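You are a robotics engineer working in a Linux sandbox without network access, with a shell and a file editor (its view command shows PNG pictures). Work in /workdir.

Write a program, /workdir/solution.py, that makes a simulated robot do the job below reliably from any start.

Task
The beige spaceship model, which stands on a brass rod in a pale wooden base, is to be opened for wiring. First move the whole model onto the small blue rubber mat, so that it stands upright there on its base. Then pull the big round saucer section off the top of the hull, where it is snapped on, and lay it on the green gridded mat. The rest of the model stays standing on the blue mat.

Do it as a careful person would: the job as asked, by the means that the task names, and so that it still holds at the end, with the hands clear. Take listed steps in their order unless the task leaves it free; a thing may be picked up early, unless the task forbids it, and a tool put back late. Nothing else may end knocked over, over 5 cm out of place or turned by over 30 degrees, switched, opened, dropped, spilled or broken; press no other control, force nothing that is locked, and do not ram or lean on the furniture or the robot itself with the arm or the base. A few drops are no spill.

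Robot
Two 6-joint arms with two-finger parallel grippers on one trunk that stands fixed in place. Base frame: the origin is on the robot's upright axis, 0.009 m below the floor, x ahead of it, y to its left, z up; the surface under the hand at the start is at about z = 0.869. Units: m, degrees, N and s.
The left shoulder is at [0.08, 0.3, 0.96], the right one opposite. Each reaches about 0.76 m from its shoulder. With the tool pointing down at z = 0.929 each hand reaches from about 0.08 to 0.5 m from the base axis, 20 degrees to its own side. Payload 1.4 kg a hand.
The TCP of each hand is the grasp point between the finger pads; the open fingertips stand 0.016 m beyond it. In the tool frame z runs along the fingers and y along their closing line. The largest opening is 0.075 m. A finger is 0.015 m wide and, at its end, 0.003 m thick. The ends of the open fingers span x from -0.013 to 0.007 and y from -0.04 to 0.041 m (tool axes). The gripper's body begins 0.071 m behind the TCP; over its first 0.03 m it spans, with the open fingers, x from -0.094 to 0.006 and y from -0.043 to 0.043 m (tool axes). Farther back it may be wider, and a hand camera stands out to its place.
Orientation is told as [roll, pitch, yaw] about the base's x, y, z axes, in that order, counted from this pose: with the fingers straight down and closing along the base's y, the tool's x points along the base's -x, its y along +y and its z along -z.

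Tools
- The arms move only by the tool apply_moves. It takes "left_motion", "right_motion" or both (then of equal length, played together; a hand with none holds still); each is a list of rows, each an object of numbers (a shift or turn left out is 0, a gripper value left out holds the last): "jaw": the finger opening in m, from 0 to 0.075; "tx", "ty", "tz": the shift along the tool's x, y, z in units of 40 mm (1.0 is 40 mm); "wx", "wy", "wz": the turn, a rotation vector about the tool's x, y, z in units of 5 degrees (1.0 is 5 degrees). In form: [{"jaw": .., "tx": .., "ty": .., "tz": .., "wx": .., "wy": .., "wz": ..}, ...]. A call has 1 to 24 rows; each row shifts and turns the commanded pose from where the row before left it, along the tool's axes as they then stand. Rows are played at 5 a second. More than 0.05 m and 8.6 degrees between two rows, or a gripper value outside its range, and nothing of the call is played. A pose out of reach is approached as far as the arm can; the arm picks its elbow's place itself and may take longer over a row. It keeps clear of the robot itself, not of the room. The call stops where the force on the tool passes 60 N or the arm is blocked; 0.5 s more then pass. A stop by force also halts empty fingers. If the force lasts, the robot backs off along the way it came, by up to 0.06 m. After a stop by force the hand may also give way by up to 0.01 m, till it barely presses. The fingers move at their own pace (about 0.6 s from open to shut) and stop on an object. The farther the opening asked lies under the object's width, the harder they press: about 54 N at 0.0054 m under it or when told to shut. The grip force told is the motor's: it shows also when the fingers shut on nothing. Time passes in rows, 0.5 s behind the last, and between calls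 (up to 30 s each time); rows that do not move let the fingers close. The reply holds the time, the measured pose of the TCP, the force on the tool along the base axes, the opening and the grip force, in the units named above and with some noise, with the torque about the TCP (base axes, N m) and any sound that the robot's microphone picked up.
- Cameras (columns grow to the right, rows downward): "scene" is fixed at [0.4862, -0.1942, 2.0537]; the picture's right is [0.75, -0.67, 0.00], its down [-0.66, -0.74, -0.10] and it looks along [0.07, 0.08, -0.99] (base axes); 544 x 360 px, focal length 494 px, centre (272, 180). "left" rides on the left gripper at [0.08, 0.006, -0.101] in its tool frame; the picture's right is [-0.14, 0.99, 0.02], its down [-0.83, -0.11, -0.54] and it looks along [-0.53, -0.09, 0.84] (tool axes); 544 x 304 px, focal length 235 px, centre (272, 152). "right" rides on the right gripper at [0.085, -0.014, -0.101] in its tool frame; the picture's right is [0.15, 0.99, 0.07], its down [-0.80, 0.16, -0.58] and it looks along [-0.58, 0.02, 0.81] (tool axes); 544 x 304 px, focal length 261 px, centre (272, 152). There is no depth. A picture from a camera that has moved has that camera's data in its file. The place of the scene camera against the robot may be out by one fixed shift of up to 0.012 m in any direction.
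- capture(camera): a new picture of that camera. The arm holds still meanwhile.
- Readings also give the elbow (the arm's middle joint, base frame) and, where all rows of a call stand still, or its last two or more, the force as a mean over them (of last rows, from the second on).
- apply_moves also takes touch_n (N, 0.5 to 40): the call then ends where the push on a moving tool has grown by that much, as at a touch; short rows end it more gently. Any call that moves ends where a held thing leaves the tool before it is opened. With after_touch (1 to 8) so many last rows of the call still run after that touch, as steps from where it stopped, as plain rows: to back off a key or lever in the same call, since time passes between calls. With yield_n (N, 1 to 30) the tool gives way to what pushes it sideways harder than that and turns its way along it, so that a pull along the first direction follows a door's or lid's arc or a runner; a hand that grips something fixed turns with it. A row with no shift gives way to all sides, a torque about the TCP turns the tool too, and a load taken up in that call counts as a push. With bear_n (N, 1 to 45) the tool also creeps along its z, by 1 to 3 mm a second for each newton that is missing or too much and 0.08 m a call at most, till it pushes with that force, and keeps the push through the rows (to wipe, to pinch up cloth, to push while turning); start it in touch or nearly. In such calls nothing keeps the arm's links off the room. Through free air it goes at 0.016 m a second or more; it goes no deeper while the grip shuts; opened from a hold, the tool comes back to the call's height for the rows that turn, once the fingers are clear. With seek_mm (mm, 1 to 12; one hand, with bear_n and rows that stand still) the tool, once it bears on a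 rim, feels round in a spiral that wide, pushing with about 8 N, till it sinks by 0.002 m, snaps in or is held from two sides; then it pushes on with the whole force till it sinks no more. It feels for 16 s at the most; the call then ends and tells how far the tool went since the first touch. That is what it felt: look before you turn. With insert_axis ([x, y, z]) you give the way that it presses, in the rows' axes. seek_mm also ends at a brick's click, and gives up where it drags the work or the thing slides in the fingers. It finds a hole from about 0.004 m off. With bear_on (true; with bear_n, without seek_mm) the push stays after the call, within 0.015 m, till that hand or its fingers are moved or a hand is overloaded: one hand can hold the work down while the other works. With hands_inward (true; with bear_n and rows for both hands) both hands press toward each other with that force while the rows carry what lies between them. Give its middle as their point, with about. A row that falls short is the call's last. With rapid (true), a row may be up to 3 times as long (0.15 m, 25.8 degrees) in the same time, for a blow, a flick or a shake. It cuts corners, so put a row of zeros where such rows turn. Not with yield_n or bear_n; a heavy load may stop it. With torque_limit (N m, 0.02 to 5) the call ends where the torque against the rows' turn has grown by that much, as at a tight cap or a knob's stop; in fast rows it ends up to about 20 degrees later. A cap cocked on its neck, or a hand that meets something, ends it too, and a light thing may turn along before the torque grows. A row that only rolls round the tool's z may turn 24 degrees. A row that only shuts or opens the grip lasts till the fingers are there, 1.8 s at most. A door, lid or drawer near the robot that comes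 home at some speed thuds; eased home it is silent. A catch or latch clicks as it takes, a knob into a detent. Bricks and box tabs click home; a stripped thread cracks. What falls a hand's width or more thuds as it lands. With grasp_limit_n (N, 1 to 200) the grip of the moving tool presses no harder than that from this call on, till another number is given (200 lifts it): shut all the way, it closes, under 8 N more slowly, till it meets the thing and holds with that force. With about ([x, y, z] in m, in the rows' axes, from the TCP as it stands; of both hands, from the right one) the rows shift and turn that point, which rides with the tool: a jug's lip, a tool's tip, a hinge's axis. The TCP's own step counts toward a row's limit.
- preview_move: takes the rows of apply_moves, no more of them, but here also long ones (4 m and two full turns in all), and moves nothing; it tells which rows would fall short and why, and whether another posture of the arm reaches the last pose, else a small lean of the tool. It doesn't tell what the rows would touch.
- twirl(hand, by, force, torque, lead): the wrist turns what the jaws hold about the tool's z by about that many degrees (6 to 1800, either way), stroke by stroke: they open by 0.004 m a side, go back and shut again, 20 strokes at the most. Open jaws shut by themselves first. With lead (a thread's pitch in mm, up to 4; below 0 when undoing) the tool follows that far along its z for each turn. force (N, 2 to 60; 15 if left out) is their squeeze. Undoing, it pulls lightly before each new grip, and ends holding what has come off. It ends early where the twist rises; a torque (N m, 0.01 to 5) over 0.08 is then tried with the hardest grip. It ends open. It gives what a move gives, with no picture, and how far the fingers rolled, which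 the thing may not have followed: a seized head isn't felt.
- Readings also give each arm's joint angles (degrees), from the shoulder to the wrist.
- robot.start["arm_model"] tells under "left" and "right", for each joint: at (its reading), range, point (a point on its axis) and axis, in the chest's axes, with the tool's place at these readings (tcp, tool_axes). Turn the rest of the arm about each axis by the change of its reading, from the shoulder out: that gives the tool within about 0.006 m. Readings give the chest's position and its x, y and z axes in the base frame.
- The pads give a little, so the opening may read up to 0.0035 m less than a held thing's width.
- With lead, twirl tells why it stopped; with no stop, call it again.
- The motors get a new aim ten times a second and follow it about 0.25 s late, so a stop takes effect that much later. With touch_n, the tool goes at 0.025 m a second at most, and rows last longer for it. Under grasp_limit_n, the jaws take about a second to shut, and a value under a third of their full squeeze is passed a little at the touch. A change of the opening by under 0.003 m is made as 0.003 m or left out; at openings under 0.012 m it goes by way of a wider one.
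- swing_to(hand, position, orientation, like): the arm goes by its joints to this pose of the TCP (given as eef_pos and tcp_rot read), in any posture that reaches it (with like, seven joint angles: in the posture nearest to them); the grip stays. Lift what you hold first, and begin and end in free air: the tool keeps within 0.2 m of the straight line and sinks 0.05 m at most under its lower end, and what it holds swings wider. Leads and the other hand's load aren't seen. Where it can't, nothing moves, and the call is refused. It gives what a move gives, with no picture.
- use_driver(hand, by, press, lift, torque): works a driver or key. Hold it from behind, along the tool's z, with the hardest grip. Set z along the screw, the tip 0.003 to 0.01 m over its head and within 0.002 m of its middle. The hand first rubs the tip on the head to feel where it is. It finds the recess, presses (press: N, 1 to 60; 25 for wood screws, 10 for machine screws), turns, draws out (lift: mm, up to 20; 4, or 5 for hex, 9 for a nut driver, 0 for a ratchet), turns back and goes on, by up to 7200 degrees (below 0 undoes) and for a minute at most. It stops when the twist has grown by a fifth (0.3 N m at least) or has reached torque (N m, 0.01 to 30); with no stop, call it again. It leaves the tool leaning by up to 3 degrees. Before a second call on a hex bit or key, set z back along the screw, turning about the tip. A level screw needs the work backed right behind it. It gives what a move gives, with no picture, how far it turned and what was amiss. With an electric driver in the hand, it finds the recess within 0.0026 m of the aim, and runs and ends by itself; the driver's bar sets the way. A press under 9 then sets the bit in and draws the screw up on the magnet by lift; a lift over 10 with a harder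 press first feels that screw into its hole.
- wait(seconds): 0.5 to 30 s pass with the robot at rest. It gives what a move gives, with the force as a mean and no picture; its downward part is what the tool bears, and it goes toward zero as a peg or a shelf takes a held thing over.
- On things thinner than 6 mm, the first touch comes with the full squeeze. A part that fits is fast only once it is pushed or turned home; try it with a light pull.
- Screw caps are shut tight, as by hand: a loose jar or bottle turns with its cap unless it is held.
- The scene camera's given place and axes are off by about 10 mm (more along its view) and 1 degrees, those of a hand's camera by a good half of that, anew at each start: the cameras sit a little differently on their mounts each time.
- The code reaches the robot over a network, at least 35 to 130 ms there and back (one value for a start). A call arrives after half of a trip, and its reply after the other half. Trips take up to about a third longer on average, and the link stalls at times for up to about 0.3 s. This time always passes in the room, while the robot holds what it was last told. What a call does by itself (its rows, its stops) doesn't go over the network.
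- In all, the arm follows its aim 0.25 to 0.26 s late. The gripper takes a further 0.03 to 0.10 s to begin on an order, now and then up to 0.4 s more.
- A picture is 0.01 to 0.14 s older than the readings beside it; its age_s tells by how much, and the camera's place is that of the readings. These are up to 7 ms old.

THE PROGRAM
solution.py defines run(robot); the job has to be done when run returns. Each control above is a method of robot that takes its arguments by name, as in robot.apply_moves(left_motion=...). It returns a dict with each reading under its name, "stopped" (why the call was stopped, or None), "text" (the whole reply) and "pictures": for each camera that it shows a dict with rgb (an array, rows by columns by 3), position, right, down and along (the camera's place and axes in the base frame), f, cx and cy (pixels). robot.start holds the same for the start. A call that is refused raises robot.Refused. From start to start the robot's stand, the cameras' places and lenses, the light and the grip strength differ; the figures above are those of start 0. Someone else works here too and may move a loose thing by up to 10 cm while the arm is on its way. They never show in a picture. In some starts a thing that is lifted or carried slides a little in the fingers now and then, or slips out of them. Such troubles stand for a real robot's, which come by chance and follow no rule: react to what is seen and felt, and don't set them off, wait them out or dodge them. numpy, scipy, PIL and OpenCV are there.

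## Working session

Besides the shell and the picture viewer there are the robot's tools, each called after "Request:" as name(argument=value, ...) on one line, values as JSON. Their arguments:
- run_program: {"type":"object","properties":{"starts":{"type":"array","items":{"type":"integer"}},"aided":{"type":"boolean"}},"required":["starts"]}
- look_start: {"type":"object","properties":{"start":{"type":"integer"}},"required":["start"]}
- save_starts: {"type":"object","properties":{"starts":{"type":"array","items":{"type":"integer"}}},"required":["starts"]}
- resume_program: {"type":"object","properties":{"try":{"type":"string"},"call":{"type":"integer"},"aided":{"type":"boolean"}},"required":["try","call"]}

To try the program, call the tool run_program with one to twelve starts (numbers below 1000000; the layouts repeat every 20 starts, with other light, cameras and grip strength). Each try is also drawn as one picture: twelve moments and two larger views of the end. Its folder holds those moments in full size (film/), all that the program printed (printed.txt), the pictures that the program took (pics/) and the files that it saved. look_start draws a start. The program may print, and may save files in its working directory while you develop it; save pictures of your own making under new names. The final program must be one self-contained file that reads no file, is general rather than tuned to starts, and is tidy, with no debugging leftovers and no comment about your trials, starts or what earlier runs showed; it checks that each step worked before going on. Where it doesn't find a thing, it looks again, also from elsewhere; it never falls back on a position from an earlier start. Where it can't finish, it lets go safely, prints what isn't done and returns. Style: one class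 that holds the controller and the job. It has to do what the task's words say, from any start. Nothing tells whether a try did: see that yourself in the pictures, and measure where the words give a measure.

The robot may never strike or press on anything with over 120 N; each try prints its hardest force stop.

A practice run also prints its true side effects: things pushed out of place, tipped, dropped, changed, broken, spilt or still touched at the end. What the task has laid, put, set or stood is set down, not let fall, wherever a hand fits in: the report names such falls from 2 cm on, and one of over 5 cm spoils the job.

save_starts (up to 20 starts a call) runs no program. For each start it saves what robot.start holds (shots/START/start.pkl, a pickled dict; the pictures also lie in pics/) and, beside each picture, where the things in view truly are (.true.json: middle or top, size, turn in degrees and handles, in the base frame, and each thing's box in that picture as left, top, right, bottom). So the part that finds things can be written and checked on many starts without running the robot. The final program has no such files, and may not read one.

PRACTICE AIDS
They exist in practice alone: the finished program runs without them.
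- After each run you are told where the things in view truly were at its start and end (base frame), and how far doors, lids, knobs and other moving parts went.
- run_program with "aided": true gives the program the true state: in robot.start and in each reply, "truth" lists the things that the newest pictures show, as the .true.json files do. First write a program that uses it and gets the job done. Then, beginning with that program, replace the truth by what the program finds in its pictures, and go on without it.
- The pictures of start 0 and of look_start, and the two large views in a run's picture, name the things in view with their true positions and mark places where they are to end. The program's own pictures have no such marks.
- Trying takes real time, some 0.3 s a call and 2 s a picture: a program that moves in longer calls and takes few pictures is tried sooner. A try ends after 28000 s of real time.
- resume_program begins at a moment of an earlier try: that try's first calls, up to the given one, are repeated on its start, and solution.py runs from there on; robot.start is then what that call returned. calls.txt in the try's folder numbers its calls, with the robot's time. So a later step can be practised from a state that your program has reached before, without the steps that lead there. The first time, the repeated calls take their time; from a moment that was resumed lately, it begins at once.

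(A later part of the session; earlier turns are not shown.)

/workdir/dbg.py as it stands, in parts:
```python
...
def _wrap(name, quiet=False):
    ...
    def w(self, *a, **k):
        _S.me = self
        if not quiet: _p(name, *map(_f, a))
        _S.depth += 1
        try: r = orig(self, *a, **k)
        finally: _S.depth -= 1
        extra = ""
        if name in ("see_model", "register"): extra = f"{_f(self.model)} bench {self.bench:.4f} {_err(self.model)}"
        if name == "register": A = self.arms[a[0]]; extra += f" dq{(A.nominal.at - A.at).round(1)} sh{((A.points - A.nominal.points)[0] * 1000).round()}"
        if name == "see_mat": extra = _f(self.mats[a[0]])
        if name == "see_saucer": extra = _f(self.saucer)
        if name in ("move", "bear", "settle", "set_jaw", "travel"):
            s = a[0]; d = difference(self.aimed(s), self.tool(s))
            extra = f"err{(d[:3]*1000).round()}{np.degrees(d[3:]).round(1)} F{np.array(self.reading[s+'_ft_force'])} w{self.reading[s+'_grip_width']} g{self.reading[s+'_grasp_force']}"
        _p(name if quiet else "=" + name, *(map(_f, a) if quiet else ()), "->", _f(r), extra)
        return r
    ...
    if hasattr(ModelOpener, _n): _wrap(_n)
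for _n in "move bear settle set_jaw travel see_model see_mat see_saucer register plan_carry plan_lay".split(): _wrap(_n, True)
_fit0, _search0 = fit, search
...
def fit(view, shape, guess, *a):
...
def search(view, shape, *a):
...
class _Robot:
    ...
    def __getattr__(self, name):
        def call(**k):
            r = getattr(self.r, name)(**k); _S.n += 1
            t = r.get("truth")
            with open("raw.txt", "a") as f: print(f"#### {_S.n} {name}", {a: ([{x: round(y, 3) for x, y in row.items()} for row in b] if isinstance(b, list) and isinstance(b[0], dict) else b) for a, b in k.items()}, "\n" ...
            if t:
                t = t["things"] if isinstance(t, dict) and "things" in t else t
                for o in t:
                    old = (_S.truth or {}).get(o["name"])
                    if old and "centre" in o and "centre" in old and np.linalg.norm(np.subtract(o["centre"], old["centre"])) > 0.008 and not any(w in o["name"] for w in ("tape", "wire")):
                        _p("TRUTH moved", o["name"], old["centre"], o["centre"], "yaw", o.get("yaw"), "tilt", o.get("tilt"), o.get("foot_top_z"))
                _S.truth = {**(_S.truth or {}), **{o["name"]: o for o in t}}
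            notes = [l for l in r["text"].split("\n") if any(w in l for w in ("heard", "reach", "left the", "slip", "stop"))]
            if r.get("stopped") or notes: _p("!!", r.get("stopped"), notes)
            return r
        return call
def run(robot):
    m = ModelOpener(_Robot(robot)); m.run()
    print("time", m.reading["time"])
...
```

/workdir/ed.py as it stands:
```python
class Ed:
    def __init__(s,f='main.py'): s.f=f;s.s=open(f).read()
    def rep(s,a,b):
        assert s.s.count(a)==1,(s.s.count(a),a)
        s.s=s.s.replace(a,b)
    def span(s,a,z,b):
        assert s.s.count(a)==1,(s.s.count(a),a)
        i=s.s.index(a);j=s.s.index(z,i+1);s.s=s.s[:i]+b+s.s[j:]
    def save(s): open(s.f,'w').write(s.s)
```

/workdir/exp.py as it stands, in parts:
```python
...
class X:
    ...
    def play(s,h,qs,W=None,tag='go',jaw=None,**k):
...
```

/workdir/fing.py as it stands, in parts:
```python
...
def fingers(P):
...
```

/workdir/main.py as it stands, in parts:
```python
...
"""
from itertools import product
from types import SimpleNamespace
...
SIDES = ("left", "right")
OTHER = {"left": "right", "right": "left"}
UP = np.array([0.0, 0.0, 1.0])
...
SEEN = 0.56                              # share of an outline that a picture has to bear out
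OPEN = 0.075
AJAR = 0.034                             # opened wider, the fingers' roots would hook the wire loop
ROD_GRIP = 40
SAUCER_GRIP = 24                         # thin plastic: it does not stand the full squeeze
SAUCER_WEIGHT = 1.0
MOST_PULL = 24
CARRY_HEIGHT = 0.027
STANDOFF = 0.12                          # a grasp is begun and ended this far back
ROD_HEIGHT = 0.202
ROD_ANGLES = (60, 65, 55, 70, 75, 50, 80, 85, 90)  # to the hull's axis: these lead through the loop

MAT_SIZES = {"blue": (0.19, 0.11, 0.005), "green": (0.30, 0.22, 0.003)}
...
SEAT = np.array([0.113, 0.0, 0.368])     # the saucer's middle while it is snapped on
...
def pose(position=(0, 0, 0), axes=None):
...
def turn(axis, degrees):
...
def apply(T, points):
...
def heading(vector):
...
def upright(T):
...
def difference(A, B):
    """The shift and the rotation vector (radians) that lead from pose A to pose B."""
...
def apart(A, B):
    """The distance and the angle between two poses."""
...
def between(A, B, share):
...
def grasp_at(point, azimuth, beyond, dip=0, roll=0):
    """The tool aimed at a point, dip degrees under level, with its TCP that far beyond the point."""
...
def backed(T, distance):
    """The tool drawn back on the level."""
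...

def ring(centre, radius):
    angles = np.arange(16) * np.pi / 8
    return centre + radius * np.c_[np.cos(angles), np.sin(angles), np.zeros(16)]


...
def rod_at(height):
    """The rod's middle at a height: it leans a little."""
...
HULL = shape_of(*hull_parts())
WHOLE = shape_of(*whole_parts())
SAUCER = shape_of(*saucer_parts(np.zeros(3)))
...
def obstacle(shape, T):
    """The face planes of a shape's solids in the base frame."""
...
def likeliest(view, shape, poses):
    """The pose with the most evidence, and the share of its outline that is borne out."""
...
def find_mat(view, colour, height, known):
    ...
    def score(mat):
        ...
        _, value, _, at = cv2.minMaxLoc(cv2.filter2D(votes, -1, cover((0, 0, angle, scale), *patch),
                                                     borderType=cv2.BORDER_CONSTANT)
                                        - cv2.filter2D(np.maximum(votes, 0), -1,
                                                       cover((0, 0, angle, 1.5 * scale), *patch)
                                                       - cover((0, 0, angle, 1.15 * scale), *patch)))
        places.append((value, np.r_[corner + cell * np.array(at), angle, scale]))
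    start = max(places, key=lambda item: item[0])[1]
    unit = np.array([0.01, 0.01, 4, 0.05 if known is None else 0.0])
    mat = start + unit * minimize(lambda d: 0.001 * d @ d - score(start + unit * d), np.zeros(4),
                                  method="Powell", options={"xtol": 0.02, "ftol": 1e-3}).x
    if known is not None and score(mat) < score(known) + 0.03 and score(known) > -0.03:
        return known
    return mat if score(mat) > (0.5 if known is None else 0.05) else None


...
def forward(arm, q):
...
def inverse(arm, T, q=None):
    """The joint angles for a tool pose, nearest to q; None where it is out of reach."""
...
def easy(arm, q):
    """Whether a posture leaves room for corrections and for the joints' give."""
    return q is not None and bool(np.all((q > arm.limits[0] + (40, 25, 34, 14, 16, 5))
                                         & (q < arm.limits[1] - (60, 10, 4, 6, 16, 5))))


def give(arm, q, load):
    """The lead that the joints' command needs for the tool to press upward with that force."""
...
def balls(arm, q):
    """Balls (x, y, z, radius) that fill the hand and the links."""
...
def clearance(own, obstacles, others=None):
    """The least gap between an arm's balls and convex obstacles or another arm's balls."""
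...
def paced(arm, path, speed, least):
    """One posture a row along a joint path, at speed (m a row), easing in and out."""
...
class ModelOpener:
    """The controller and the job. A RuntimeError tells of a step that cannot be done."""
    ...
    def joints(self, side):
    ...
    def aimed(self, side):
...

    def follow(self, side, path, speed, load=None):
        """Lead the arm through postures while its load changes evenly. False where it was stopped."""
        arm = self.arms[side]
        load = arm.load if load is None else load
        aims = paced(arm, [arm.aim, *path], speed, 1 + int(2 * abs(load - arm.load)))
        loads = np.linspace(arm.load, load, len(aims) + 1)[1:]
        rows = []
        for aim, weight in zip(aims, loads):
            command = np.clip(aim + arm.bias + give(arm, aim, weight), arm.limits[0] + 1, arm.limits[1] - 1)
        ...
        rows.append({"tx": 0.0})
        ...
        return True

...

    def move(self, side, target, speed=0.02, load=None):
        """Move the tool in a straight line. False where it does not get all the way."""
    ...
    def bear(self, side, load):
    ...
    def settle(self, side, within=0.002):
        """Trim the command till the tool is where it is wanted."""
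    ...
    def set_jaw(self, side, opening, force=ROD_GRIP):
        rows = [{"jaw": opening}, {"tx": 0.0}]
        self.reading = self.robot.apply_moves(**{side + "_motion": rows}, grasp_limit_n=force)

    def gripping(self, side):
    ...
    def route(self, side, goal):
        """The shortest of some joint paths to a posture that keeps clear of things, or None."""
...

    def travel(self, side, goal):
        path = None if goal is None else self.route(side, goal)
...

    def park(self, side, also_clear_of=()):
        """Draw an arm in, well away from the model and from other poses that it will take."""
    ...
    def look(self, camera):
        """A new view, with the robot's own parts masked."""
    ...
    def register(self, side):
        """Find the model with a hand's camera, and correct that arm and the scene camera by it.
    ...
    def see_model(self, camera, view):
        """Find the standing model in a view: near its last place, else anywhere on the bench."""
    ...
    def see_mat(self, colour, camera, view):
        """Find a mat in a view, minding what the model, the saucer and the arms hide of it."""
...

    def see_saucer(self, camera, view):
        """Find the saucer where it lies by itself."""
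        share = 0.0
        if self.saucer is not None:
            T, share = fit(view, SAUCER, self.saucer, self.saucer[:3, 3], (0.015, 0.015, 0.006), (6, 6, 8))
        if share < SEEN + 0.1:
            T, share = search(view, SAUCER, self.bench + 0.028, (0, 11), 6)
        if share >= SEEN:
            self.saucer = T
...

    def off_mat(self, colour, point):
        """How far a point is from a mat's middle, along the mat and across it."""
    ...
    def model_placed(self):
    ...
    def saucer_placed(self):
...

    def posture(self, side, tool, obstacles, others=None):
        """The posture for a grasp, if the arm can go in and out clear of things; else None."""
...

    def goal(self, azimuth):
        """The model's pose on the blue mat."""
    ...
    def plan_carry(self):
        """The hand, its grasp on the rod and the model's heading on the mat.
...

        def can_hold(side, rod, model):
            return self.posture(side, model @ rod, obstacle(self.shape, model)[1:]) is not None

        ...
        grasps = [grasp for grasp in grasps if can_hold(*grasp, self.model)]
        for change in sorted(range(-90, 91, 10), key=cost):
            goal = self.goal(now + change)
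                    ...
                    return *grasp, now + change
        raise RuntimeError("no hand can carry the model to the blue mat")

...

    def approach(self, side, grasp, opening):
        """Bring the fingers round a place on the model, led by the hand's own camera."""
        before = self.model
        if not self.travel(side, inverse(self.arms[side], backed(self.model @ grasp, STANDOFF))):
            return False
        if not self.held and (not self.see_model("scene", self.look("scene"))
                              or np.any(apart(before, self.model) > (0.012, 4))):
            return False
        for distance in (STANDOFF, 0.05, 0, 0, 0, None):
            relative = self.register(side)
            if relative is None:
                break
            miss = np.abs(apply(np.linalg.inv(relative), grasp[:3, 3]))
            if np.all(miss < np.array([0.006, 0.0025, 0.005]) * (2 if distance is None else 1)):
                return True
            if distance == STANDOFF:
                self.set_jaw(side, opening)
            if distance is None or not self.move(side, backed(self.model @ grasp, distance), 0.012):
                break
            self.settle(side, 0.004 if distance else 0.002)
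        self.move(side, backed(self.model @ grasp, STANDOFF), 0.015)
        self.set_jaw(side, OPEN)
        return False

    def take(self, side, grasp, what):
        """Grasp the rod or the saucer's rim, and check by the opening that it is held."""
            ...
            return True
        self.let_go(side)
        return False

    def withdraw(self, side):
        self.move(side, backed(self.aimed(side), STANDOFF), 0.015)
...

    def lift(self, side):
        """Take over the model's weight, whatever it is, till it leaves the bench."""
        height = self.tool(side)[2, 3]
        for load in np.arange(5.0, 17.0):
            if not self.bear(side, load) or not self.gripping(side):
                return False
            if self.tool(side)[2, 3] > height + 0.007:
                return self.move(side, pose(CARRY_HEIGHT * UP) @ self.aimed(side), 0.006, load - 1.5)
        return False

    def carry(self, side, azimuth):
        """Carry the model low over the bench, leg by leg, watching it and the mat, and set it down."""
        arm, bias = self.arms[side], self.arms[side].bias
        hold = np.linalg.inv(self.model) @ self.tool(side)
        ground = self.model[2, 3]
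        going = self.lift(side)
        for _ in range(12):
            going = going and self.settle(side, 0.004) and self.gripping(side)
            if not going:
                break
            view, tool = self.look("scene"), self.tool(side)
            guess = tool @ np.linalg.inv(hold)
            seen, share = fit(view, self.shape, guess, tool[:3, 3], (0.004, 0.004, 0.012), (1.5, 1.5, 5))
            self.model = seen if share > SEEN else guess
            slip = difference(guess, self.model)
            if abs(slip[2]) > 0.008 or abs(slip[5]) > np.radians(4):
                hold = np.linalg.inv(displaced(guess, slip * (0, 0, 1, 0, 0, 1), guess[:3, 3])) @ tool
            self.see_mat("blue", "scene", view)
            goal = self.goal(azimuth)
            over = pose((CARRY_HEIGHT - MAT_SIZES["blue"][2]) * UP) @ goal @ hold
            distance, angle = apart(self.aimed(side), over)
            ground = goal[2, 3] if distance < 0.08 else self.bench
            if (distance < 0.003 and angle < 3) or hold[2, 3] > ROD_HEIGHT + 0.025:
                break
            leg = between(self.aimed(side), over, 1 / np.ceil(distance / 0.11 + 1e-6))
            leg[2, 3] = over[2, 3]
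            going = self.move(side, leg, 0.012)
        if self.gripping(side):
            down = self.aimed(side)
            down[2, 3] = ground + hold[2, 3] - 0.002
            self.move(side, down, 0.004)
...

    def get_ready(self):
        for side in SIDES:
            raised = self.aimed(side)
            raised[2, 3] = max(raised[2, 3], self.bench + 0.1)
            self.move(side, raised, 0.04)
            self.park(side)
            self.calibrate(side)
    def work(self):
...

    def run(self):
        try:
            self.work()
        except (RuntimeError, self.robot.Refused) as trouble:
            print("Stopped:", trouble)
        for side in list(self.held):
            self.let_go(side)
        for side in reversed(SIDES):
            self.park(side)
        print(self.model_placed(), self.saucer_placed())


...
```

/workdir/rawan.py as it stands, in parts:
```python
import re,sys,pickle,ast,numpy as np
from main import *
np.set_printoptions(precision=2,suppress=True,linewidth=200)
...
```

```bash
cd /workdir && cp main.py main_v1.py && python3 - <<'E'
from ed import Ed
e=Ed()
e.rep('ROD_GRIP = 40\n','ROD_GRIP = 50\n')
e.rep('CARRY_HEIGHT = 0.027\n','CARRY_HEIGHT = 0.03\n')
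e.rep('''def ring(centre, radius):''','''def raised(T, height):
    return pose(height * UP) @ T


def at_height(T, z):
    return raised(T, z - T[2, 3])


def ring(centre, radius):''')
e.rep('(60, 10, 4, 6, 16, 5)','(60, 10, 9, 6, 16, 5)')
e.rep('''    mat = start + unit * minimize(lambda d: 0.001 * d @ d - score(start + unit * d), np.zeros(4),
                                  method="Powell", options={"xtol": 0.02, "ftol": 1e-3}).x
''','''    mat = start + unit * minimize(lambda d: 0.001 * d @ d - score(start + unit * d), np.zeros(4),
                                  method="Powell", options={"xtol": 0.02, "ftol": 1e-3}).x
    mat[3] = np.clip(mat[3], 0.88, 1.12)
''')
e.span('    def follow(self, side, path, speed, load=None):','    def move(self, side, target','''    def play(self, side, rows, **limits):
        """Play rows on an arm. False where they were cut short."""
        try:
            self.reading = self.robot.apply_moves(**{side + "_motion": rows}, **limits)
        except self.robot.Refused:
            self.resume(side)
            return False
        upset = SIDES if self.reading["stopped"] else [side] if "out of reach" in self.reading["text"] else []
        for each in upset:
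            self.resume(each)
        return not upset

    def resume(self, side):
        """Take up control from where the arm has come to rest. A stop takes its load off."""
        arm = self.arms[side]
        if self.reading["stopped"] or not self.gripping(side):
            arm.load = 0.0
        arm.aim, arm.bias = self.joints(side), np.zeros(6)
        arm.command = arm.aim + give(arm, arm.aim, arm.load)

    def follow(self, side, path, speed, load=None):
        """Lead the arm through postures while its load changes evenly. False where it was stopped.

        A load of zero takes all strain off the arm, its bias too.
        """
        arm = self.arms[side]
        bias, load = arm.bias * (load != 0), arm.load if load is None else load
        aims = paced(arm, [arm.aim, *path], speed, 1 + int(2 * abs(load - arm.load)))
        ramps = [np.linspace(*ends, len(aims) + 1)[1:] for ends in ((arm.bias, bias), (arm.load, load))]
        rows = []
        for aim, bias, load in zip(aims, *ramps):
            command = np.clip(aim + bias + give(arm, aim, load), arm.limits[0] + 1, arm.limits[1] - 1)
            parts = 1 + int(max(apart(forward(arm, arm.command), forward(arm, command)) / (0.047, 8.2)))
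            poses = [forward(arm.nominal, q) for q in np.linspace(arm.command, command, parts + 1)]
            rows += map(row_between, poses, poses[1:])
            arm.aim, arm.command, arm.bias, arm.load = aim, command, bias, load
        rows.append({"tx": 0.0})
        return all(self.play(side, rows[first:first + 24]) for first in range(0, len(rows), 24))

''')
e.rep('''        rows = [{"jaw": opening}, {"tx": 0.0}]
        self.reading = self.robot.apply_moves(**{side + "_motion": rows}, grasp_limit_n=force)
''','''        return any(self.play(side, [{"jaw": opening}, {"tx": 0.0}], grasp_limit_n=force) for _ in range(2))
''')
e.span('    def travel(self, side, goal):','    def park(self','''    def astray(self, side):
        """Whether a free arm rests farther from its command than friction would leave it."""
        arm = self.arms[side]
        return np.any(apart(forward(arm, arm.command), self.tool(side)) > (0.025, 2.5))

    def travel(self, side, goal):
        """Bring an empty hand to a posture through free air."""
        for _ in range(2):
            if self.astray(side):
                self.resume(side)
            path = None if goal is None else self.route(side, goal)
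            if path is None or not self.follow(side, path, 0.04, 0.0):
                return False
            if not self.astray(side):
                break
        return True

''')
e.span('    def see_saucer(self, camera, view):','        if self.saucer is not None:','''    def see_saucer(self, camera, view):
        """Find the saucer once it has been pulled: by itself, or left lying on the hull."""
        seat = self.model @ pose(SEAT)
        if fit(view, SAUCER, seat, seat[:3, 3], 0.005, (2, 2, 8))[1] > SEEN + 0.1:
            self.shape, self.saucer = WHOLE, None
            return True
        share = 0.0
''')
e.rep('''    def off_mat(self, colour, point):''','''    def model_stays(self):
        before = self.model
        return self.see_model("scene", self.look("scene")) and np.all(apart(before, self.model) < (0.012, 4))

    def standing(self, T):
        return at_height(upright(T), self.bench + MAT_SIZES["blue"][2] / 2)

    def track(self, side, hold):
        """Find the held model, which may have slid in the fingers. Gives the tool's pose in its frame."""
        view, tool = self.look("scene"), self.tool(side)
        guess, sunk = tool @ np.linalg.inv(hold), self.standing(self.aimed(side) @ np.linalg.inv(hold))
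        seen, share = likeliest(view, self.shape, [
            fit(view, self.shape, T, tool[:3, 3], (0.005, 0.005, 0.01), swing)[0]
            for T, swing in ((guess, (1.5, 1.5, 4)), (sunk, (3, 3, 7)))])
        slid = np.any(apart(guess, seen) > (0.012, 3))
        self.model = between(guess, seen, 0 if share < SEEN else 1 if slid else 0.5)
        self.see_mat("blue", "scene", view)
        return np.linalg.inv(self.model) @ tool

    def off_mat(self, colour, point):''')
e.span('    def posture(self, side, tool, obstacles, others=None):','    def goal(self, azimuth):','''    def posture(self, side, poses, obstacles, others=None):
        """The posture for the first of some tool poses, if all are easy and clear of things; else None."""
        arm, q = self.arms[side], None
        for tool in [*poses, poses[0]]:
            q = inverse(arm, tool, q)
            if not easy(arm, q) or clearance(balls(arm, q), obstacles) < 0.006:
                return None
            if clearance(balls(arm, q), [], others) < 0.025:
                return None
        return q

    def plan_lay(self, side, model, others=None):
        """The tool's pose that lays the saucer in the middle of the green mat, or None."""
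        middle = np.r_[self.mats["green"][:2], self.bench + 0.058]
        outward = heading(middle - self.arms[side].points[1])
        for offset in sorted(range(-90, 91, 5), key=abs):
            down = grasp_at(middle, outward + offset, -RIM_GRIP, 22, RIM_ROLL[side])
            poses = [down, backed(down, RIM_STANDOFF + 0.015), raised(down, 0.1)]
            if self.posture(side, poses, obstacle(HULL, model), others) is not None:
                return down
        return None

    def plan_pull(self, model, bend=0):
        """The hand that pulls, with its elbow bent that much at least, and the grasps; or None."""
        hull, whole = obstacle(HULL, model), obstacle(WHOLE, model)[1:]
        pulls = []
        for side in ("right", "left"):
            down = self.plan_lay(side, model)
            for azimuth in () if down is None else (80, 90, 70, 100, 110, 125):
                rim = grasp_at(SEAT, azimuth, -RIM_GRIP, roll=RIM_ROLL[side])
                q = self.posture(side, way_in(model @ rim) + way_up(model @ rim), hull)
                if q is not None and q[2] > bend:
                    pulls.append((side, rim, down, balls(self.arms[side], q)))
        for angle, (side, rim, down, others) in product(ROD_ANGLES, pulls):
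            rod = grasp_at(rod_at(ROD_HEIGHT), angle, 0.012)
            if self.posture(OTHER[side], way_in(model @ rod), whole, others) is not None:
                return side, rim, rod, down
        return None

''')
e.rep('''self.posture(side, model @ rod, obstacle(self.shape, model)[1:]) is not None''','''self.posture(side, way_in(model @ rod), obstacle(self.shape, model)[1:]) is not None''')
e.span('''        for change in sorted(range(-90, 91, 10), key=cost):''','''        raise RuntimeError("no hand can carry''','''        changes = sorted(range(-90, 91, 10), key=cost)
        for bend, change in [*product([50], changes[:4]), *product([40, 0], changes)]:
            goal = self.goal(now + change)
            grasp = next((grasp for grasp in grasps if can_hold(*grasp, goal)), None)
            if grasp and (self.shape is HULL or self.plan_pull(goal, bend)):
                return *grasp, now + change
''')
e.rep('''def at_height(T, z):
    return raised(T, z - T[2, 3])
''','''def at_height(T, z):
    return raised(T, z - T[2, 3])


def way_in(T):
    """Poses on the way to a grasp, from its end."""
    return [backed(T, distance) for distance in (0, STANDOFF / 2, STANDOFF)]


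def way_up(T):
    """Poses that take the saucer up from its seat and clear of the hull."""
    return [raised(backed(T, distance), 0.055) for distance in (0.04, STANDOFF)]
''')
e.rep('''ROD_HEIGHT = 0.202
''','''RIM_STANDOFF = 0.085                     # this far back, the fingers are clear of the saucer
RIM_GRIP = 0.069                         # from the saucer's middle to the TCP
RIM_ROLL = {"left": -90, "right": 90}    # one finger over the rim and one under it
ROD_HEIGHT = 0.202
''')
e.span('''    def approach(self, side, grasp, opening):''','''    def take(self, side''','''    def approach(self, side, grasp, opening):
        """Bring the fingers round a place on the model, led by the hand's own camera."""
        target = self.model @ grasp
        if not self.travel(side, inverse(self.arms[side], backed(target, STANDOFF))):
            return False
        for distance in (STANDOFF, 0.05, 0, 0, 0, None):
            relative = self.register(side) if self.held or self.model_stays() else None
            if relative is None:
                break
            target, miss = self.model @ grasp, np.abs(apply(np.linalg.inv(relative), grasp[:3, 3]))
            if np.all(miss < np.array([0.006, 0.0025, 0.005]) * (2 if distance is None else 1)):
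                return True
            if distance == STANDOFF:
                self.set_jaw(side, opening)
            if distance is None or not self.move(side, backed(target, distance), 0.012):
                break
            self.settle(side, 0.004 if distance else 0.002)
        self.move(side, backed(target, STANDOFF), 0.015)
        self.set_jaw(side, OPEN)
        return False

''')
e.span('''    def withdraw(self, side):''','''    def lift(self, side):''','''    def let_go(self, side, grasp):
        """Take the strain off a hand, open it and draw it back the way it came to its grasp."""
        if self.arms[side].load:
            self.bear(side, 0.0)
        start = self.model @ grasp if self.gripping(side) else self.aimed(side)
        self.set_jaw(side, AJAR if self.held.pop(side) == "rod" else OPEN, SAUCER_GRIP)
        self.move(side, start, 0.008)
        self.settle(side, 0.005)
        self.move(side, backed(start, STANDOFF), 0.015)
        self.set_jaw(side, OPEN)

''')
e.rep('''        self.let_go(side)
        return False

    def let_go''','''        self.let_go(side, grasp)
        return False

    def let_go''')
e.span('''    def lift(self, side):''','''    def get_ready(self):''','''    def lift(self, side):
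        """Take over the model's weight, whatever it is, till it leaves the bench."""
        height = self.tool(side)[2, 3]
        for load in np.arange(5.0, 17.0):
            if not self.bear(side, load) or not self.gripping(side):
                return False
            if self.tool(side)[2, 3] > height + 0.01:
                return self.move(side, raised(self.aimed(side), CARRY_HEIGHT), 0.006, load - 1.5)
        return False

    def carry(self, side, azimuth):
        """Carry the model low over the bench, leg by leg, watching it and the mat. Gives the last hold."""
        first = hold = np.linalg.inv(self.model) @ self.tool(side)
        going = self.lift(side)
        for _ in range(20):
            hold = self.track(side, hold)
            if not (going and self.gripping(side) and np.all(apart(first, hold) < (0.024, 12))):
                break
            now, goal = upright(self.aimed(side) @ np.linalg.inv(hold)), self.goal(azimuth)
            left = apart(at_height(now, goal[2, 3]), goal)
            if np.all(left < (0.004, 3)):
                self.model = goal
                self.move(side, goal @ hold, 0.004)
                self.settle(side, 0.006)
                break
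            leg = at_height(between(now, goal, 1 / np.ceil(max(left / (0.05, 15)))), self.bench + CARRY_HEIGHT)
            going = self.settle(side, 0.005) and self.move(side, leg @ hold, 0.012)
        return hold

    def set_down(self, side, hold):
        """Let the bench take the model's weight, and right the model where it has come to lean."""
        for _ in range(3):
            if self.gripping(side):
                self.move(side, self.standing(self.model) @ hold, 0.004, 0.0)
                hold = self.track(side, hold)
            if apart(self.model, upright(self.model))[1] < 3:
                break
        self.model = self.standing(self.model)

    def move_model(self):
        side, rod, azimuth = self.plan_carry()
        self.park(OTHER[side], [between(self.model, self.goal(azimuth), share) for share in (0.5, 1)])
        if self.take(side, rod, "rod"):
            self.set_down(side, self.carry(side, azimuth))
            self.let_go(side, rod)

    def pull(self, side):
        """Pull upward ever harder, with the other hand pressing down, till the saucer comes off."""
        holder, start = OTHER[side], self.aimed(side)
        height, post = self.tool(side)[2, 3], self.tool(holder)
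        for force, hand in product(np.arange(4.0, MOST_PULL + 1, 1.5), (holder, side)):
            self.bear(hand, force if hand == side else -force - 2)
            drift = np.abs(difference(post, self.tool(holder))[:3])
            firm = self.gripping(side) and self.gripping(holder) and np.all(drift < (0.015, 0.015, 0.035))
            if re.search("heard:.*pop", self.reading["text"]) or (firm and self.tool(side)[2, 3] > height + 0.04):
                self.shape = HULL
            if self.shape is HULL or not firm:
                break
        off = self.shape is HULL and self.gripping(side)
        if off:
            self.move(side, way_up(start)[0], load=SAUCER_WEIGHT)
            self.settle(side, 0.008)
            self.move(side, way_up(start)[1])
        elif self.gripping(side):
            self.bear(side, 0.0)
        else:
            self.resume(side)
        self.bear(holder, 0.0)
        return off

    def bring(self, side, down):
        """Take the held saucer across, high above the bench, and then down to just over its place."""
        start = self.aimed(side)
        swing = turn("z", heading(down[:, 2]) - heading(start[:, 2])) @ pose(axes=start[:3, :3])
        high = at_height(pose(down[:3, 3]) @ swing, min(start[2, 3], down[2, 3] + 0.33))
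        for target in (high, raised(down, 0.06)):
            any(not self.gripping(side) or self.move(side, target, 0.018) for _ in range(3))

    def lay(self, side, hold, down):
        """Centre the held saucer over the green mat, lower it till the mat bears it, and let go."""
        other = self.arms[OTHER[side]]
        self.see_mat("green", "scene", self.look("scene"))
        fresh = self.plan_lay(side, self.model, balls(other, other.aim))
        self.bring(side, down if fresh is None else fresh)
        for _ in range(4):
            if not (self.settle(side, 0.004) and self.gripping(side)):
                break
            view, tool = self.look("scene"), self.tool(side)
            guess = tool @ np.linalg.inv(hold)
            seen, share = fit(view, SAUCER, guess, tool[:3, 3], 0.009, (5, 5, 10))
            self.saucer = seen if share > SEEN - 0.06 else guess
            self.see_mat("green", "scene", view)
            miss = np.r_[self.mats["green"][:2] - self.saucer[:2, 3], 0]
            if np.linalg.norm(miss) < 0.008 or not self.move(side, pose(miss) @ self.aimed(side), 0.012):
                break
        if self.gripping(side):
            any(self.move(side, at_height(self.aimed(side), down[2, 3]), 0.005, 0.0) for _ in range(3))
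        self.saucer = pose(np.r_[(self.tool(side) @ np.linalg.inv(hold))[:2, 3], self.bench + 0.028])
        self.held.pop(side)
        for opening in (0.04, 0.062):
            self.set_jaw(side, opening, SAUCER_GRIP)
        self.move(side, backed(self.aimed(side), RIM_STANDOFF), 0.012)
        self.move(side, raised(self.aimed(side), 0.08))
        self.set_jaw(side, OPEN)

    def open_model(self):
        plan = self.plan_pull(self.model)
        if plan is None:
            self.move_model()
            return
        side, rim, rod, down = plan
        if not self.travel(side, inverse(self.arms[side], backed(self.model @ rim, STANDOFF))):
            self.park(side)
        if not self.take(OTHER[side], rod, "rod"):
            return
        if self.take(side, rim, "saucer"):
            hold = np.linalg.inv(self.model @ pose(SEAT)) @ self.tool(side)
            if self.pull(side):
                self.lay(side, hold, down)
            else:
                self.let_go(side, rim)
        self.let_go(OTHER[side], rod)

''')
e.rep('''            raised = self.aimed(side)
            raised[2, 3] = max(raised[2, 3], self.bench + 0.1)
            self.move(side, raised, 0.04)
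''','''            self.move(side, raised(self.aimed(side), 0.08), 0.04)
''')
e.span('''    def run(self):
        try:''','''def run(robot):''','''    def run(self):
        try:
            self.work()
        except RuntimeError as trouble:
            print("Stopped:", trouble)
        for side in reversed(SIDES):
            self.park(side)
        print(self.model_placed(), self.saucer_placed())


''')
e.rep('from itertools import product','import re\nfrom itertools import product')
e.save()
e=Ed('dbg.py')
e.rep('"move bear settle set_jaw travel see_model see_mat see_saucer register plan_carry plan_lay"','"move bear settle set_jaw travel see_model see_mat see_saucer register plan_carry track resume"')
e.rep('''if name in ("see_model", "register"):''','''if name in ("see_model", "register", "track"):''')
e.rep('''for w in ("heard", "reach", "left the", "slip", "stop"))]''','''for w in ("heard", "reach", "left the", "slip"))]''')
e.rep('''("tape", "wire"))''','''("tape", "wire", "deflector"))''')
e.save()
E
python3 -c "import main"; cat off.py; python3 - <<'E'
import pickle,json,glob
for s in range(0,20):
    if s==4: continue
    st=pickle.load(open(f'/workdir/shots/{s}/start.pkl','rb'))
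    print(s,st['left_eef_pos'],st['right_eef_pos'],'stopped' in st,end=' | ')
E
```

```text
# offline check of the scene perception and the planning on the saved starts
import pickle,json,time,sys,os
from main import *
np.set_printoptions(precision=3,suppress=True,linewidth=200)
class R: pass
for i in map(int,sys.argv[1:]):
    if not os.path.exists(f'shots/{i}/start.pkl'): continue
    r=R();r.start=pickle.load(open(f'shots/{i}/start.pkl','rb'));m=ModelOpener(r)
    tr={o['name']:o for o in json.load(open(f'shots/{i}/pics/000_scene.true.json'))['things']}
    p=r.start['pictures']['scene'];t=time.time()
    ok=m.see_model('scene',view_of(p,camera_pose(p)));t1=time.time()-t
    v=view_of(p,m.scene_fix@camera_pose(p))
    o=tr['spaceship model'];e=apply(m.model,(-.055,-.006,.1725))-o['centre']
    print(i,ok,'%.1fs'%t1,(e*1000).round(),round(heading(m.model[:,0])-o['yaw'],1),end=' ')
    for c,n in (('blue','silicone soldering mat'),('green','green work mat')):
        if m.see_mat(c,'scene',v):
            a=m.mats[c];print(c,((a[:2]-e[:2]-tr[n]['centre'][:2])*1000).round(),round(wrap(a[2]-tr[n]['yaw'],180)),round(a[3]*MAT_SIZES[c][0]-tr[n]['size'][0],3),end=' ')
        else: print(c,None,end=' ');m.mats[c]=np.r_[tr[n]['centre'][:2]+e[:2],tr[n]['yaw'],1]
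    t=time.time();side,rod,az=m.plan_carry();g=m.goal(az);s2,rim,rod2=m.plan_pull(g)
    for s in SIDES: m.arms[s].aim=m.tucked(s)[0]
    lay=m.plan_lay(s2)
    print('\n   ',side,round(heading(rod[:,2])),round(az-heading(m.model[:,0])),inverse(m.arms[side],m.model@rod).round(),inverse(m.arms[side],g@rod).round(),s2,round(heading(rim[:,2])),inverse(m.arms[s2],g@rim).round(),round(heading(rod2[:,2])),rod2[2,3],None if lay is None else inverse(m.arms[s2],lay).round(),'%.1fs'%(time.time()-t))
0 [0.3062, 0.2976, 0.8852] [0.306, -0.3021, 0.8841] True | 1 [0.3988, 0.2999, 0.887] [0.398, -0.3002, 0.8854] True | 2 [0.3975, 0.299, 0.8855] [0.3977, -0.3001, 0.8848] True | 3 [0.3992, 0.3012, 0.8866] [0.3976, -0.3031, 0.8855] True | 5 [0.3976, 0.2988, 0.8864] [0.397, -0.2995, 0.8853] True | 6 [0.397, 0.2999, 0.8859] [0.3983, -0.2995, 0.8855] True | 7 [0.3972, 0.3, 0.8863] [0.3978, -0.303, 0.8851] True | 8 [0.3976, 0.3003, 0.885] [0.3059, -0.3004, 0.884] True | 9 [0.398, 0.2977, 0.8837] [0.3936, -0.2983, 0.8841] True | 10 [0.3951, 0.3014, 0.8875] [0.3993, -0.303, 0.8851] True | 11 [0.3977, 0.2993, 0.8854] [0.397, -0.2971, 0.8841] True | 12 [0.3056, 0.2999, 1.033] [0.2381, -0.4609, 1.0339] True | 13 [0.3968, 0.2993, 0.8857] [0.3934, -0.3019, 0.8848] True | 14 [0.3059, 0.3011, 1.033] [0.2363, -0.4628, 1.0346] True | 15 [0.3946, 0.3023, 0.8903] [0.3983, -0.3023, 0.8853] True | 16 [0.3978, 0.2974, 0.8852] [0.3011, -0.2457, 0.8845] True | 17 [0.3969, 0.301, 0.8865] [0.3987, -0.3001, 0.8858] True | 18 [0.3975, 0.2989, 0.8862] [0.3997, -0.3036, 0.8852] True | 19 [0.3974, 0.2997, 0.8867] [0.3986, -0.3019, 0.8855] True | 
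```

```bash
cd /workdir && python3 - <<'E'
from ed import Ed
e=Ed()
e.rep('''    def bear(self, side, load):''','''    def insist(self, side, target, speed, load=None):
        """Move what a hand holds, and take the move up again where it was cut short."""
        return any(self.gripping(side) and self.move(side, target, speed, load) for _ in range(3))

    def bear(self, side, load):''')
e.rep('''            any(not self.gripping(side) or self.move(side, target, 0.018) for _ in range(3))
''','''            self.insist(side, target, 0.018)
''')
e.rep('''        if self.gripping(side):
            any(self.move(side, at_height(self.aimed(side), down[2, 3]), 0.005, 0.0) for _ in range(3))
''','''        self.insist(side, at_height(self.aimed(side), down[2, 3]), 0.005, 0.0)
''')
e.rep('''            self.move(side, way_up(start)[0], load=SAUCER_WEIGHT)
            self.settle(side, 0.008)
            self.move(side, way_up(start)[1])
''','''            for target in way_up(start):
                self.insist(side, target, 0.02, SAUCER_WEIGHT)
                self.settle(side, 0.012)
''')
e.save()
E
cat > offp.py <<'E'
# offline check of the planning on the true layouts
import pickle,json,time,sys,os
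from main import *
np.set_printoptions(precision=3,suppress=True,linewidth=200)
def setup(i):
    m=ModelOpener(SimpleNamespace(start=pickle.load(open(f'shots/{i}/start.pkl','rb'))))
    tr={o['name']:o for o in json.load(open(f'shots/{i}/pics/000_scene.true.json'))['things']}
    o=tr['spaceship model']; m.model=pose(o['centre'])@turn('z',o['yaw'])@pose((.055,.006,-.1725)); m.bench=m.model[2,3]
    for c,n in (('blue','silicone soldering mat'),('green','green work mat')): m.mats[c]=np.r_[tr[n]['centre'][:2],tr[n]['yaw'],1]
    return m
if __name__=='__main__':
  for i in map(int,sys.argv[1:]):
    if i%20==4: continue
    m=setup(i)
    t=time.time();side,rod,az=m.plan_carry();g=m.goal(az);s2,rim,rod2,down=m.plan_pull(g)
    I=lambda s,T:inverse(m.arms[s],T).round().astype(int)
    print(i,side,round(heading(rod[:,2])),round(az-heading(m.model[:,0])),I(side,m.model@rod),I(side,g@rod),s2,round(heading(rim[:,2])),I(s2,g@rim),I(s2,way_up(g@rim)[0])[2],round(heading(rod2[:,2])),round(heading(down[:,2])),I(s2,down),I(s2,backed(down,.085)),'%.1fs'%(time.time()-t))
E
python3 offp.py $(seq 0 19)
```

```text
0 right 70 40 [ 20  60  39  -9 130   0] [ 38  20 104 -34 108   0] right 80 [12  8 91 -9 72 90] 85 60 14 [-36  -3 157 -32  45  66] [-57 -15 161  -6  29  43] 0.3s
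1 left 60 30 [  8  49  60 -20  74   0] [  1  -4 134 -40  97   0] right 80 [ 49  38  51   1 113  90] 48 60 42 [ 13  11 149 -45  63  78] [  1  -4 164 -41  53  72] 0.5s
2 left 60 40 [ 17  59  44 -12  78   0] [ 18   4 127 -41 119   0] right 80 [38 27 69 -6 97 90] 66 60 39 [ -2   5 156 -42  52  72] [-19 -10 165 -28  38  58] 0.3s
3 right 75 40 [ 18  62  36  -9 122   0] [ 34  22 104 -36  98   0] right 80 [ 10  10  91 -11  69  90] 86 60 12 [-35   4 155 -37  47  68] [-54  -9 161 -17  32  50] 0.3s
5 left 60 30 [ 10  57  46 -13  72   0] [  2   2 128 -40  94   0] right 80 [ 48  40  47   3 116  90] 43 60 42 [ 12  10 149 -44  63  78] [  0  -5 164 -40  52  72] 0.5s
6 left 60 40 [ 19  54  53 -16  78   0] [ 20   1 129 -40 119   0] right 80 [ 39  21  77  -8 100  90] 73 60 45 [ -8   1 156 -34  43  64] [-28 -10 159  -6  28  40] 0.3s
7 right 65 40 [ 17  62  37  -9 128   0] [ 33  17 111 -39 104   0] right 80 [  3   9  92 -12  59  90] 86 55 7 [-39   7 152 -40  48  69] [-56  -5 160 -24  34  54] 0.7s
8 right 65 40 [ 21  60  39  -9 138   0] [ 41  22 103 -34 118   0] right 80 [ 12   4  96 -10  74  90] 90 60 14 [-39  -6 161 -31  42  64] [-62 -16 161   4  26  34] 0.3s
9 left 60 40 [ 11  45  70 -25  72   0] [  7  -5 137 -42 108   0] right 80 [ 46  34  60  -4 105  90] 58 60 49 [  8   8 155 -44  52  72] [ -8  -6 165 -31  38  59] 0.3s
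10 right 70 40 [ 26  61  40 -11 134   0] [ 45  25 100 -35 113   0] right 80 [ 20   6  96 -12  78  90] 91 60 22 [-32  -2 161 -35  42  63] [-54 -13 162   0  26  34] 0.3s
11 right 75 40 [ 20  61  41 -12 131   0] [ 39  27  98 -35 110   0] right 80 [ 16   8  94 -13  82  90] 90 60 18 [-34  -1 161 -36  43  64] [-57 -12 162  -3  26  36] 0.4s
12 right 65 40 [ 19  60  40 -10 139   0] [ 40  23 101 -34 120   0] right 80 [ 12   3  97 -10  77  90] 90 60 9 [-40 -11 165 -32  45  66] [-65 -24 165   5  27  37] 0.3s
13 left 60 40 [ 16  47  65 -23  74   0] [ 14  -3 135 -42 112   0] right 80 [ 44  25  73  -8 106  90] 70 60 51 [ -1   4 156 -37  43  64] [-21  -6 160 -11  28  42] 0.3s
14 right 60 40 [ 23  61  37  -8 148   0] [ 44  23 101 -33 129   0] right 80 [ 14   1  98 -10  79  90] 92 60 11 [-40 -14 166 -29  44  65] [-66 -25 164  13  25  31] 0.4s
15 right 60 40 [ 18  59  43 -12 135   0] [ 36  15 114 -39 113   0] right 80 [  2   5  97 -12  59  90] 90 55 5 [-42   4 155 -38  47  68] [-61  -9 162 -18  32  50] 0.6s
16 right 75 40 [ 22  59  42 -10 131   0] [ 40  25  97 -33 109   0] right 80 [ 17   8  92 -10  81  90] 87 60 19 [-34  -6 161 -32  43  64] [-56 -17 162   2  27  36] 0.3s
17 right 65 40 [ 20  62  36  -9 141   0] [ 40  25 100 -35 121   0] right 80 [ 12   6  96 -12  78  90] 91 60 13 [-40  -4 162 -33  42  63] [-63 -15 162   3  26  33] 0.4s
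18 right 80 40 [ 19  62  37 -10 124   0] [ 37  28  96 -34 102   0] right 80 [ 16  10  92 -12  81  90] 88 60 18 [-33   0 159 -37  44  65] [-54 -11 162  -8  28  40] 0.3s
19 right 70 40 [ 18  60  40 -10 135   0] [ 38  24 101 -35 115   0] right 80 [ 12   6  95 -11  79  90] 89 60 13 [-39  -4 161 -33  43  64] [-62 -15 162   0  27  36] 0.4s
```

```bash
cd /workdir && python3 - <<'E'
from ed import Ed
e=Ed()
e.span('''        def can_hold(side, rod, model):''','''        changes = sorted(range''','''        def holding(side, rod, model):
            return self.posture(side, way_in(model @ rod), obstacle(self.shape, model)[1:])

        rated = []
        for angle, beyond, side in product(ROD_ANGLES, (0.014, 0.006), SIDES):
            rod = grasp_at(rod_at(ROD_HEIGHT), angle, beyond)
            q = holding(side, rod, self.model)
            if q is not None:
                rated.append((abs(angle - ROD_ANGLES[0]) + 3 * max(0, 42 - q[2]) - 1800 * beyond, side, rod))
        grasps = [(side, rod) for _, side, rod in sorted(rated, key=lambda item: item[0])]
''')
e.rep('if can_hold(*grasp, goal)), None)','if holding(*grasp, goal) is not None), None)')
e.save()
E
python3 offp.py $(seq 0 19) | cut -c1-70; cat main.py dbg.py > solution.py
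cat > sm.py <<'E'
import sys,glob,re
for d in sorted(glob.glob(f'runs/{sys.argv[1]}_*'),key=lambda s:int(s.split('start')[1])):
    L=open(d+'/log.txt').read().split('\n')
    c=lambda w:sum(1 for l in L if re.search(w,l))
    print(d[5:],'carries',c(r'\] +carry'),'takes',c(r'\] +take'),'pulls',c(r'\] +pull'),'regs',c('register'),'minshare',min(float(x) for l in L for x in re.findall(r'share (\S+)',l)))
    for i,l in enumerate(L):
        if ('!!' in l and 'None [\'heard: pop\']' not in l) or '-> False' in l or '-> None T' in l or ('TRUTH' in l and 'spaceship' not in l and 'saucer' not in l): print('    ',re.sub(' +',' ',l)[:170])
E
```

```text
0 right 75 40 [ 19  59  41 -10 124   0] [ 36  21 102 -34 101   0] righ
1 left 60 30 [  8  49  60 -20  74   0] [  1  -4 134 -40  97   0] right
2 left 60 40 [ 17  59  44 -12  78   0] [ 18   4 127 -41 119   0] right
3 right 80 40 [ 17  59  42 -11 116   0] [ 33  22 104 -36  92   0] righ
5 left 60 30 [ 10  57  46 -13  72   0] [  2   2 128 -40  94   0] right
6 left 60 40 [ 19  54  53 -16  78   0] [ 20   1 129 -40 119   0] right
7 right 70 40 [ 16  59  44 -13 122   0] [ 31  17 112 -39  97   0] righ
8 right 70 40 [ 20  56  47 -13 132   0] [ 39  21 104 -35 111   0] righ
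9 left 60 40 [ 11  45  70 -25  72   0] [  7  -5 137 -42 108   0] right
10 right 75 40 [ 25  57  47 -14 128   0] [ 44  24 101 -36 107   0] rig
11 right 80 40 [ 19  60  43 -12 125   0] [ 37  28  96 -35 103   0] rig
12 right 70 40 [ 18  55  48 -13 133   0] [ 38  21 103 -34 113   0] rig
13 left 60 40 [ 16  47  65 -23  74   0] [ 14  -3 135 -42 112   0] righ
14 right 65 40 [ 21  58  43 -11 141   0] [ 42  22 101 -33 122   0] rig
15 right 60 40 [ 18  59  43 -12 135   0] [ 36  15 114 -39 113   0] rig
16 right 80 40 [ 20  58  43 -11 124   0] [ 38  26  96 -33 102   0] rig
17 right 70 40 [ 18  60  41 -11 134   0] [ 38  25 100 -35 114   0] rig
18 right 85 40 [ 18  59  44 -13 118   0] [ 35  28  96 -34  95   0] rig
19 right 75 40 [ 17  58  43 -12 129   0] [ 35  24 100 -34 107   0] rig
```

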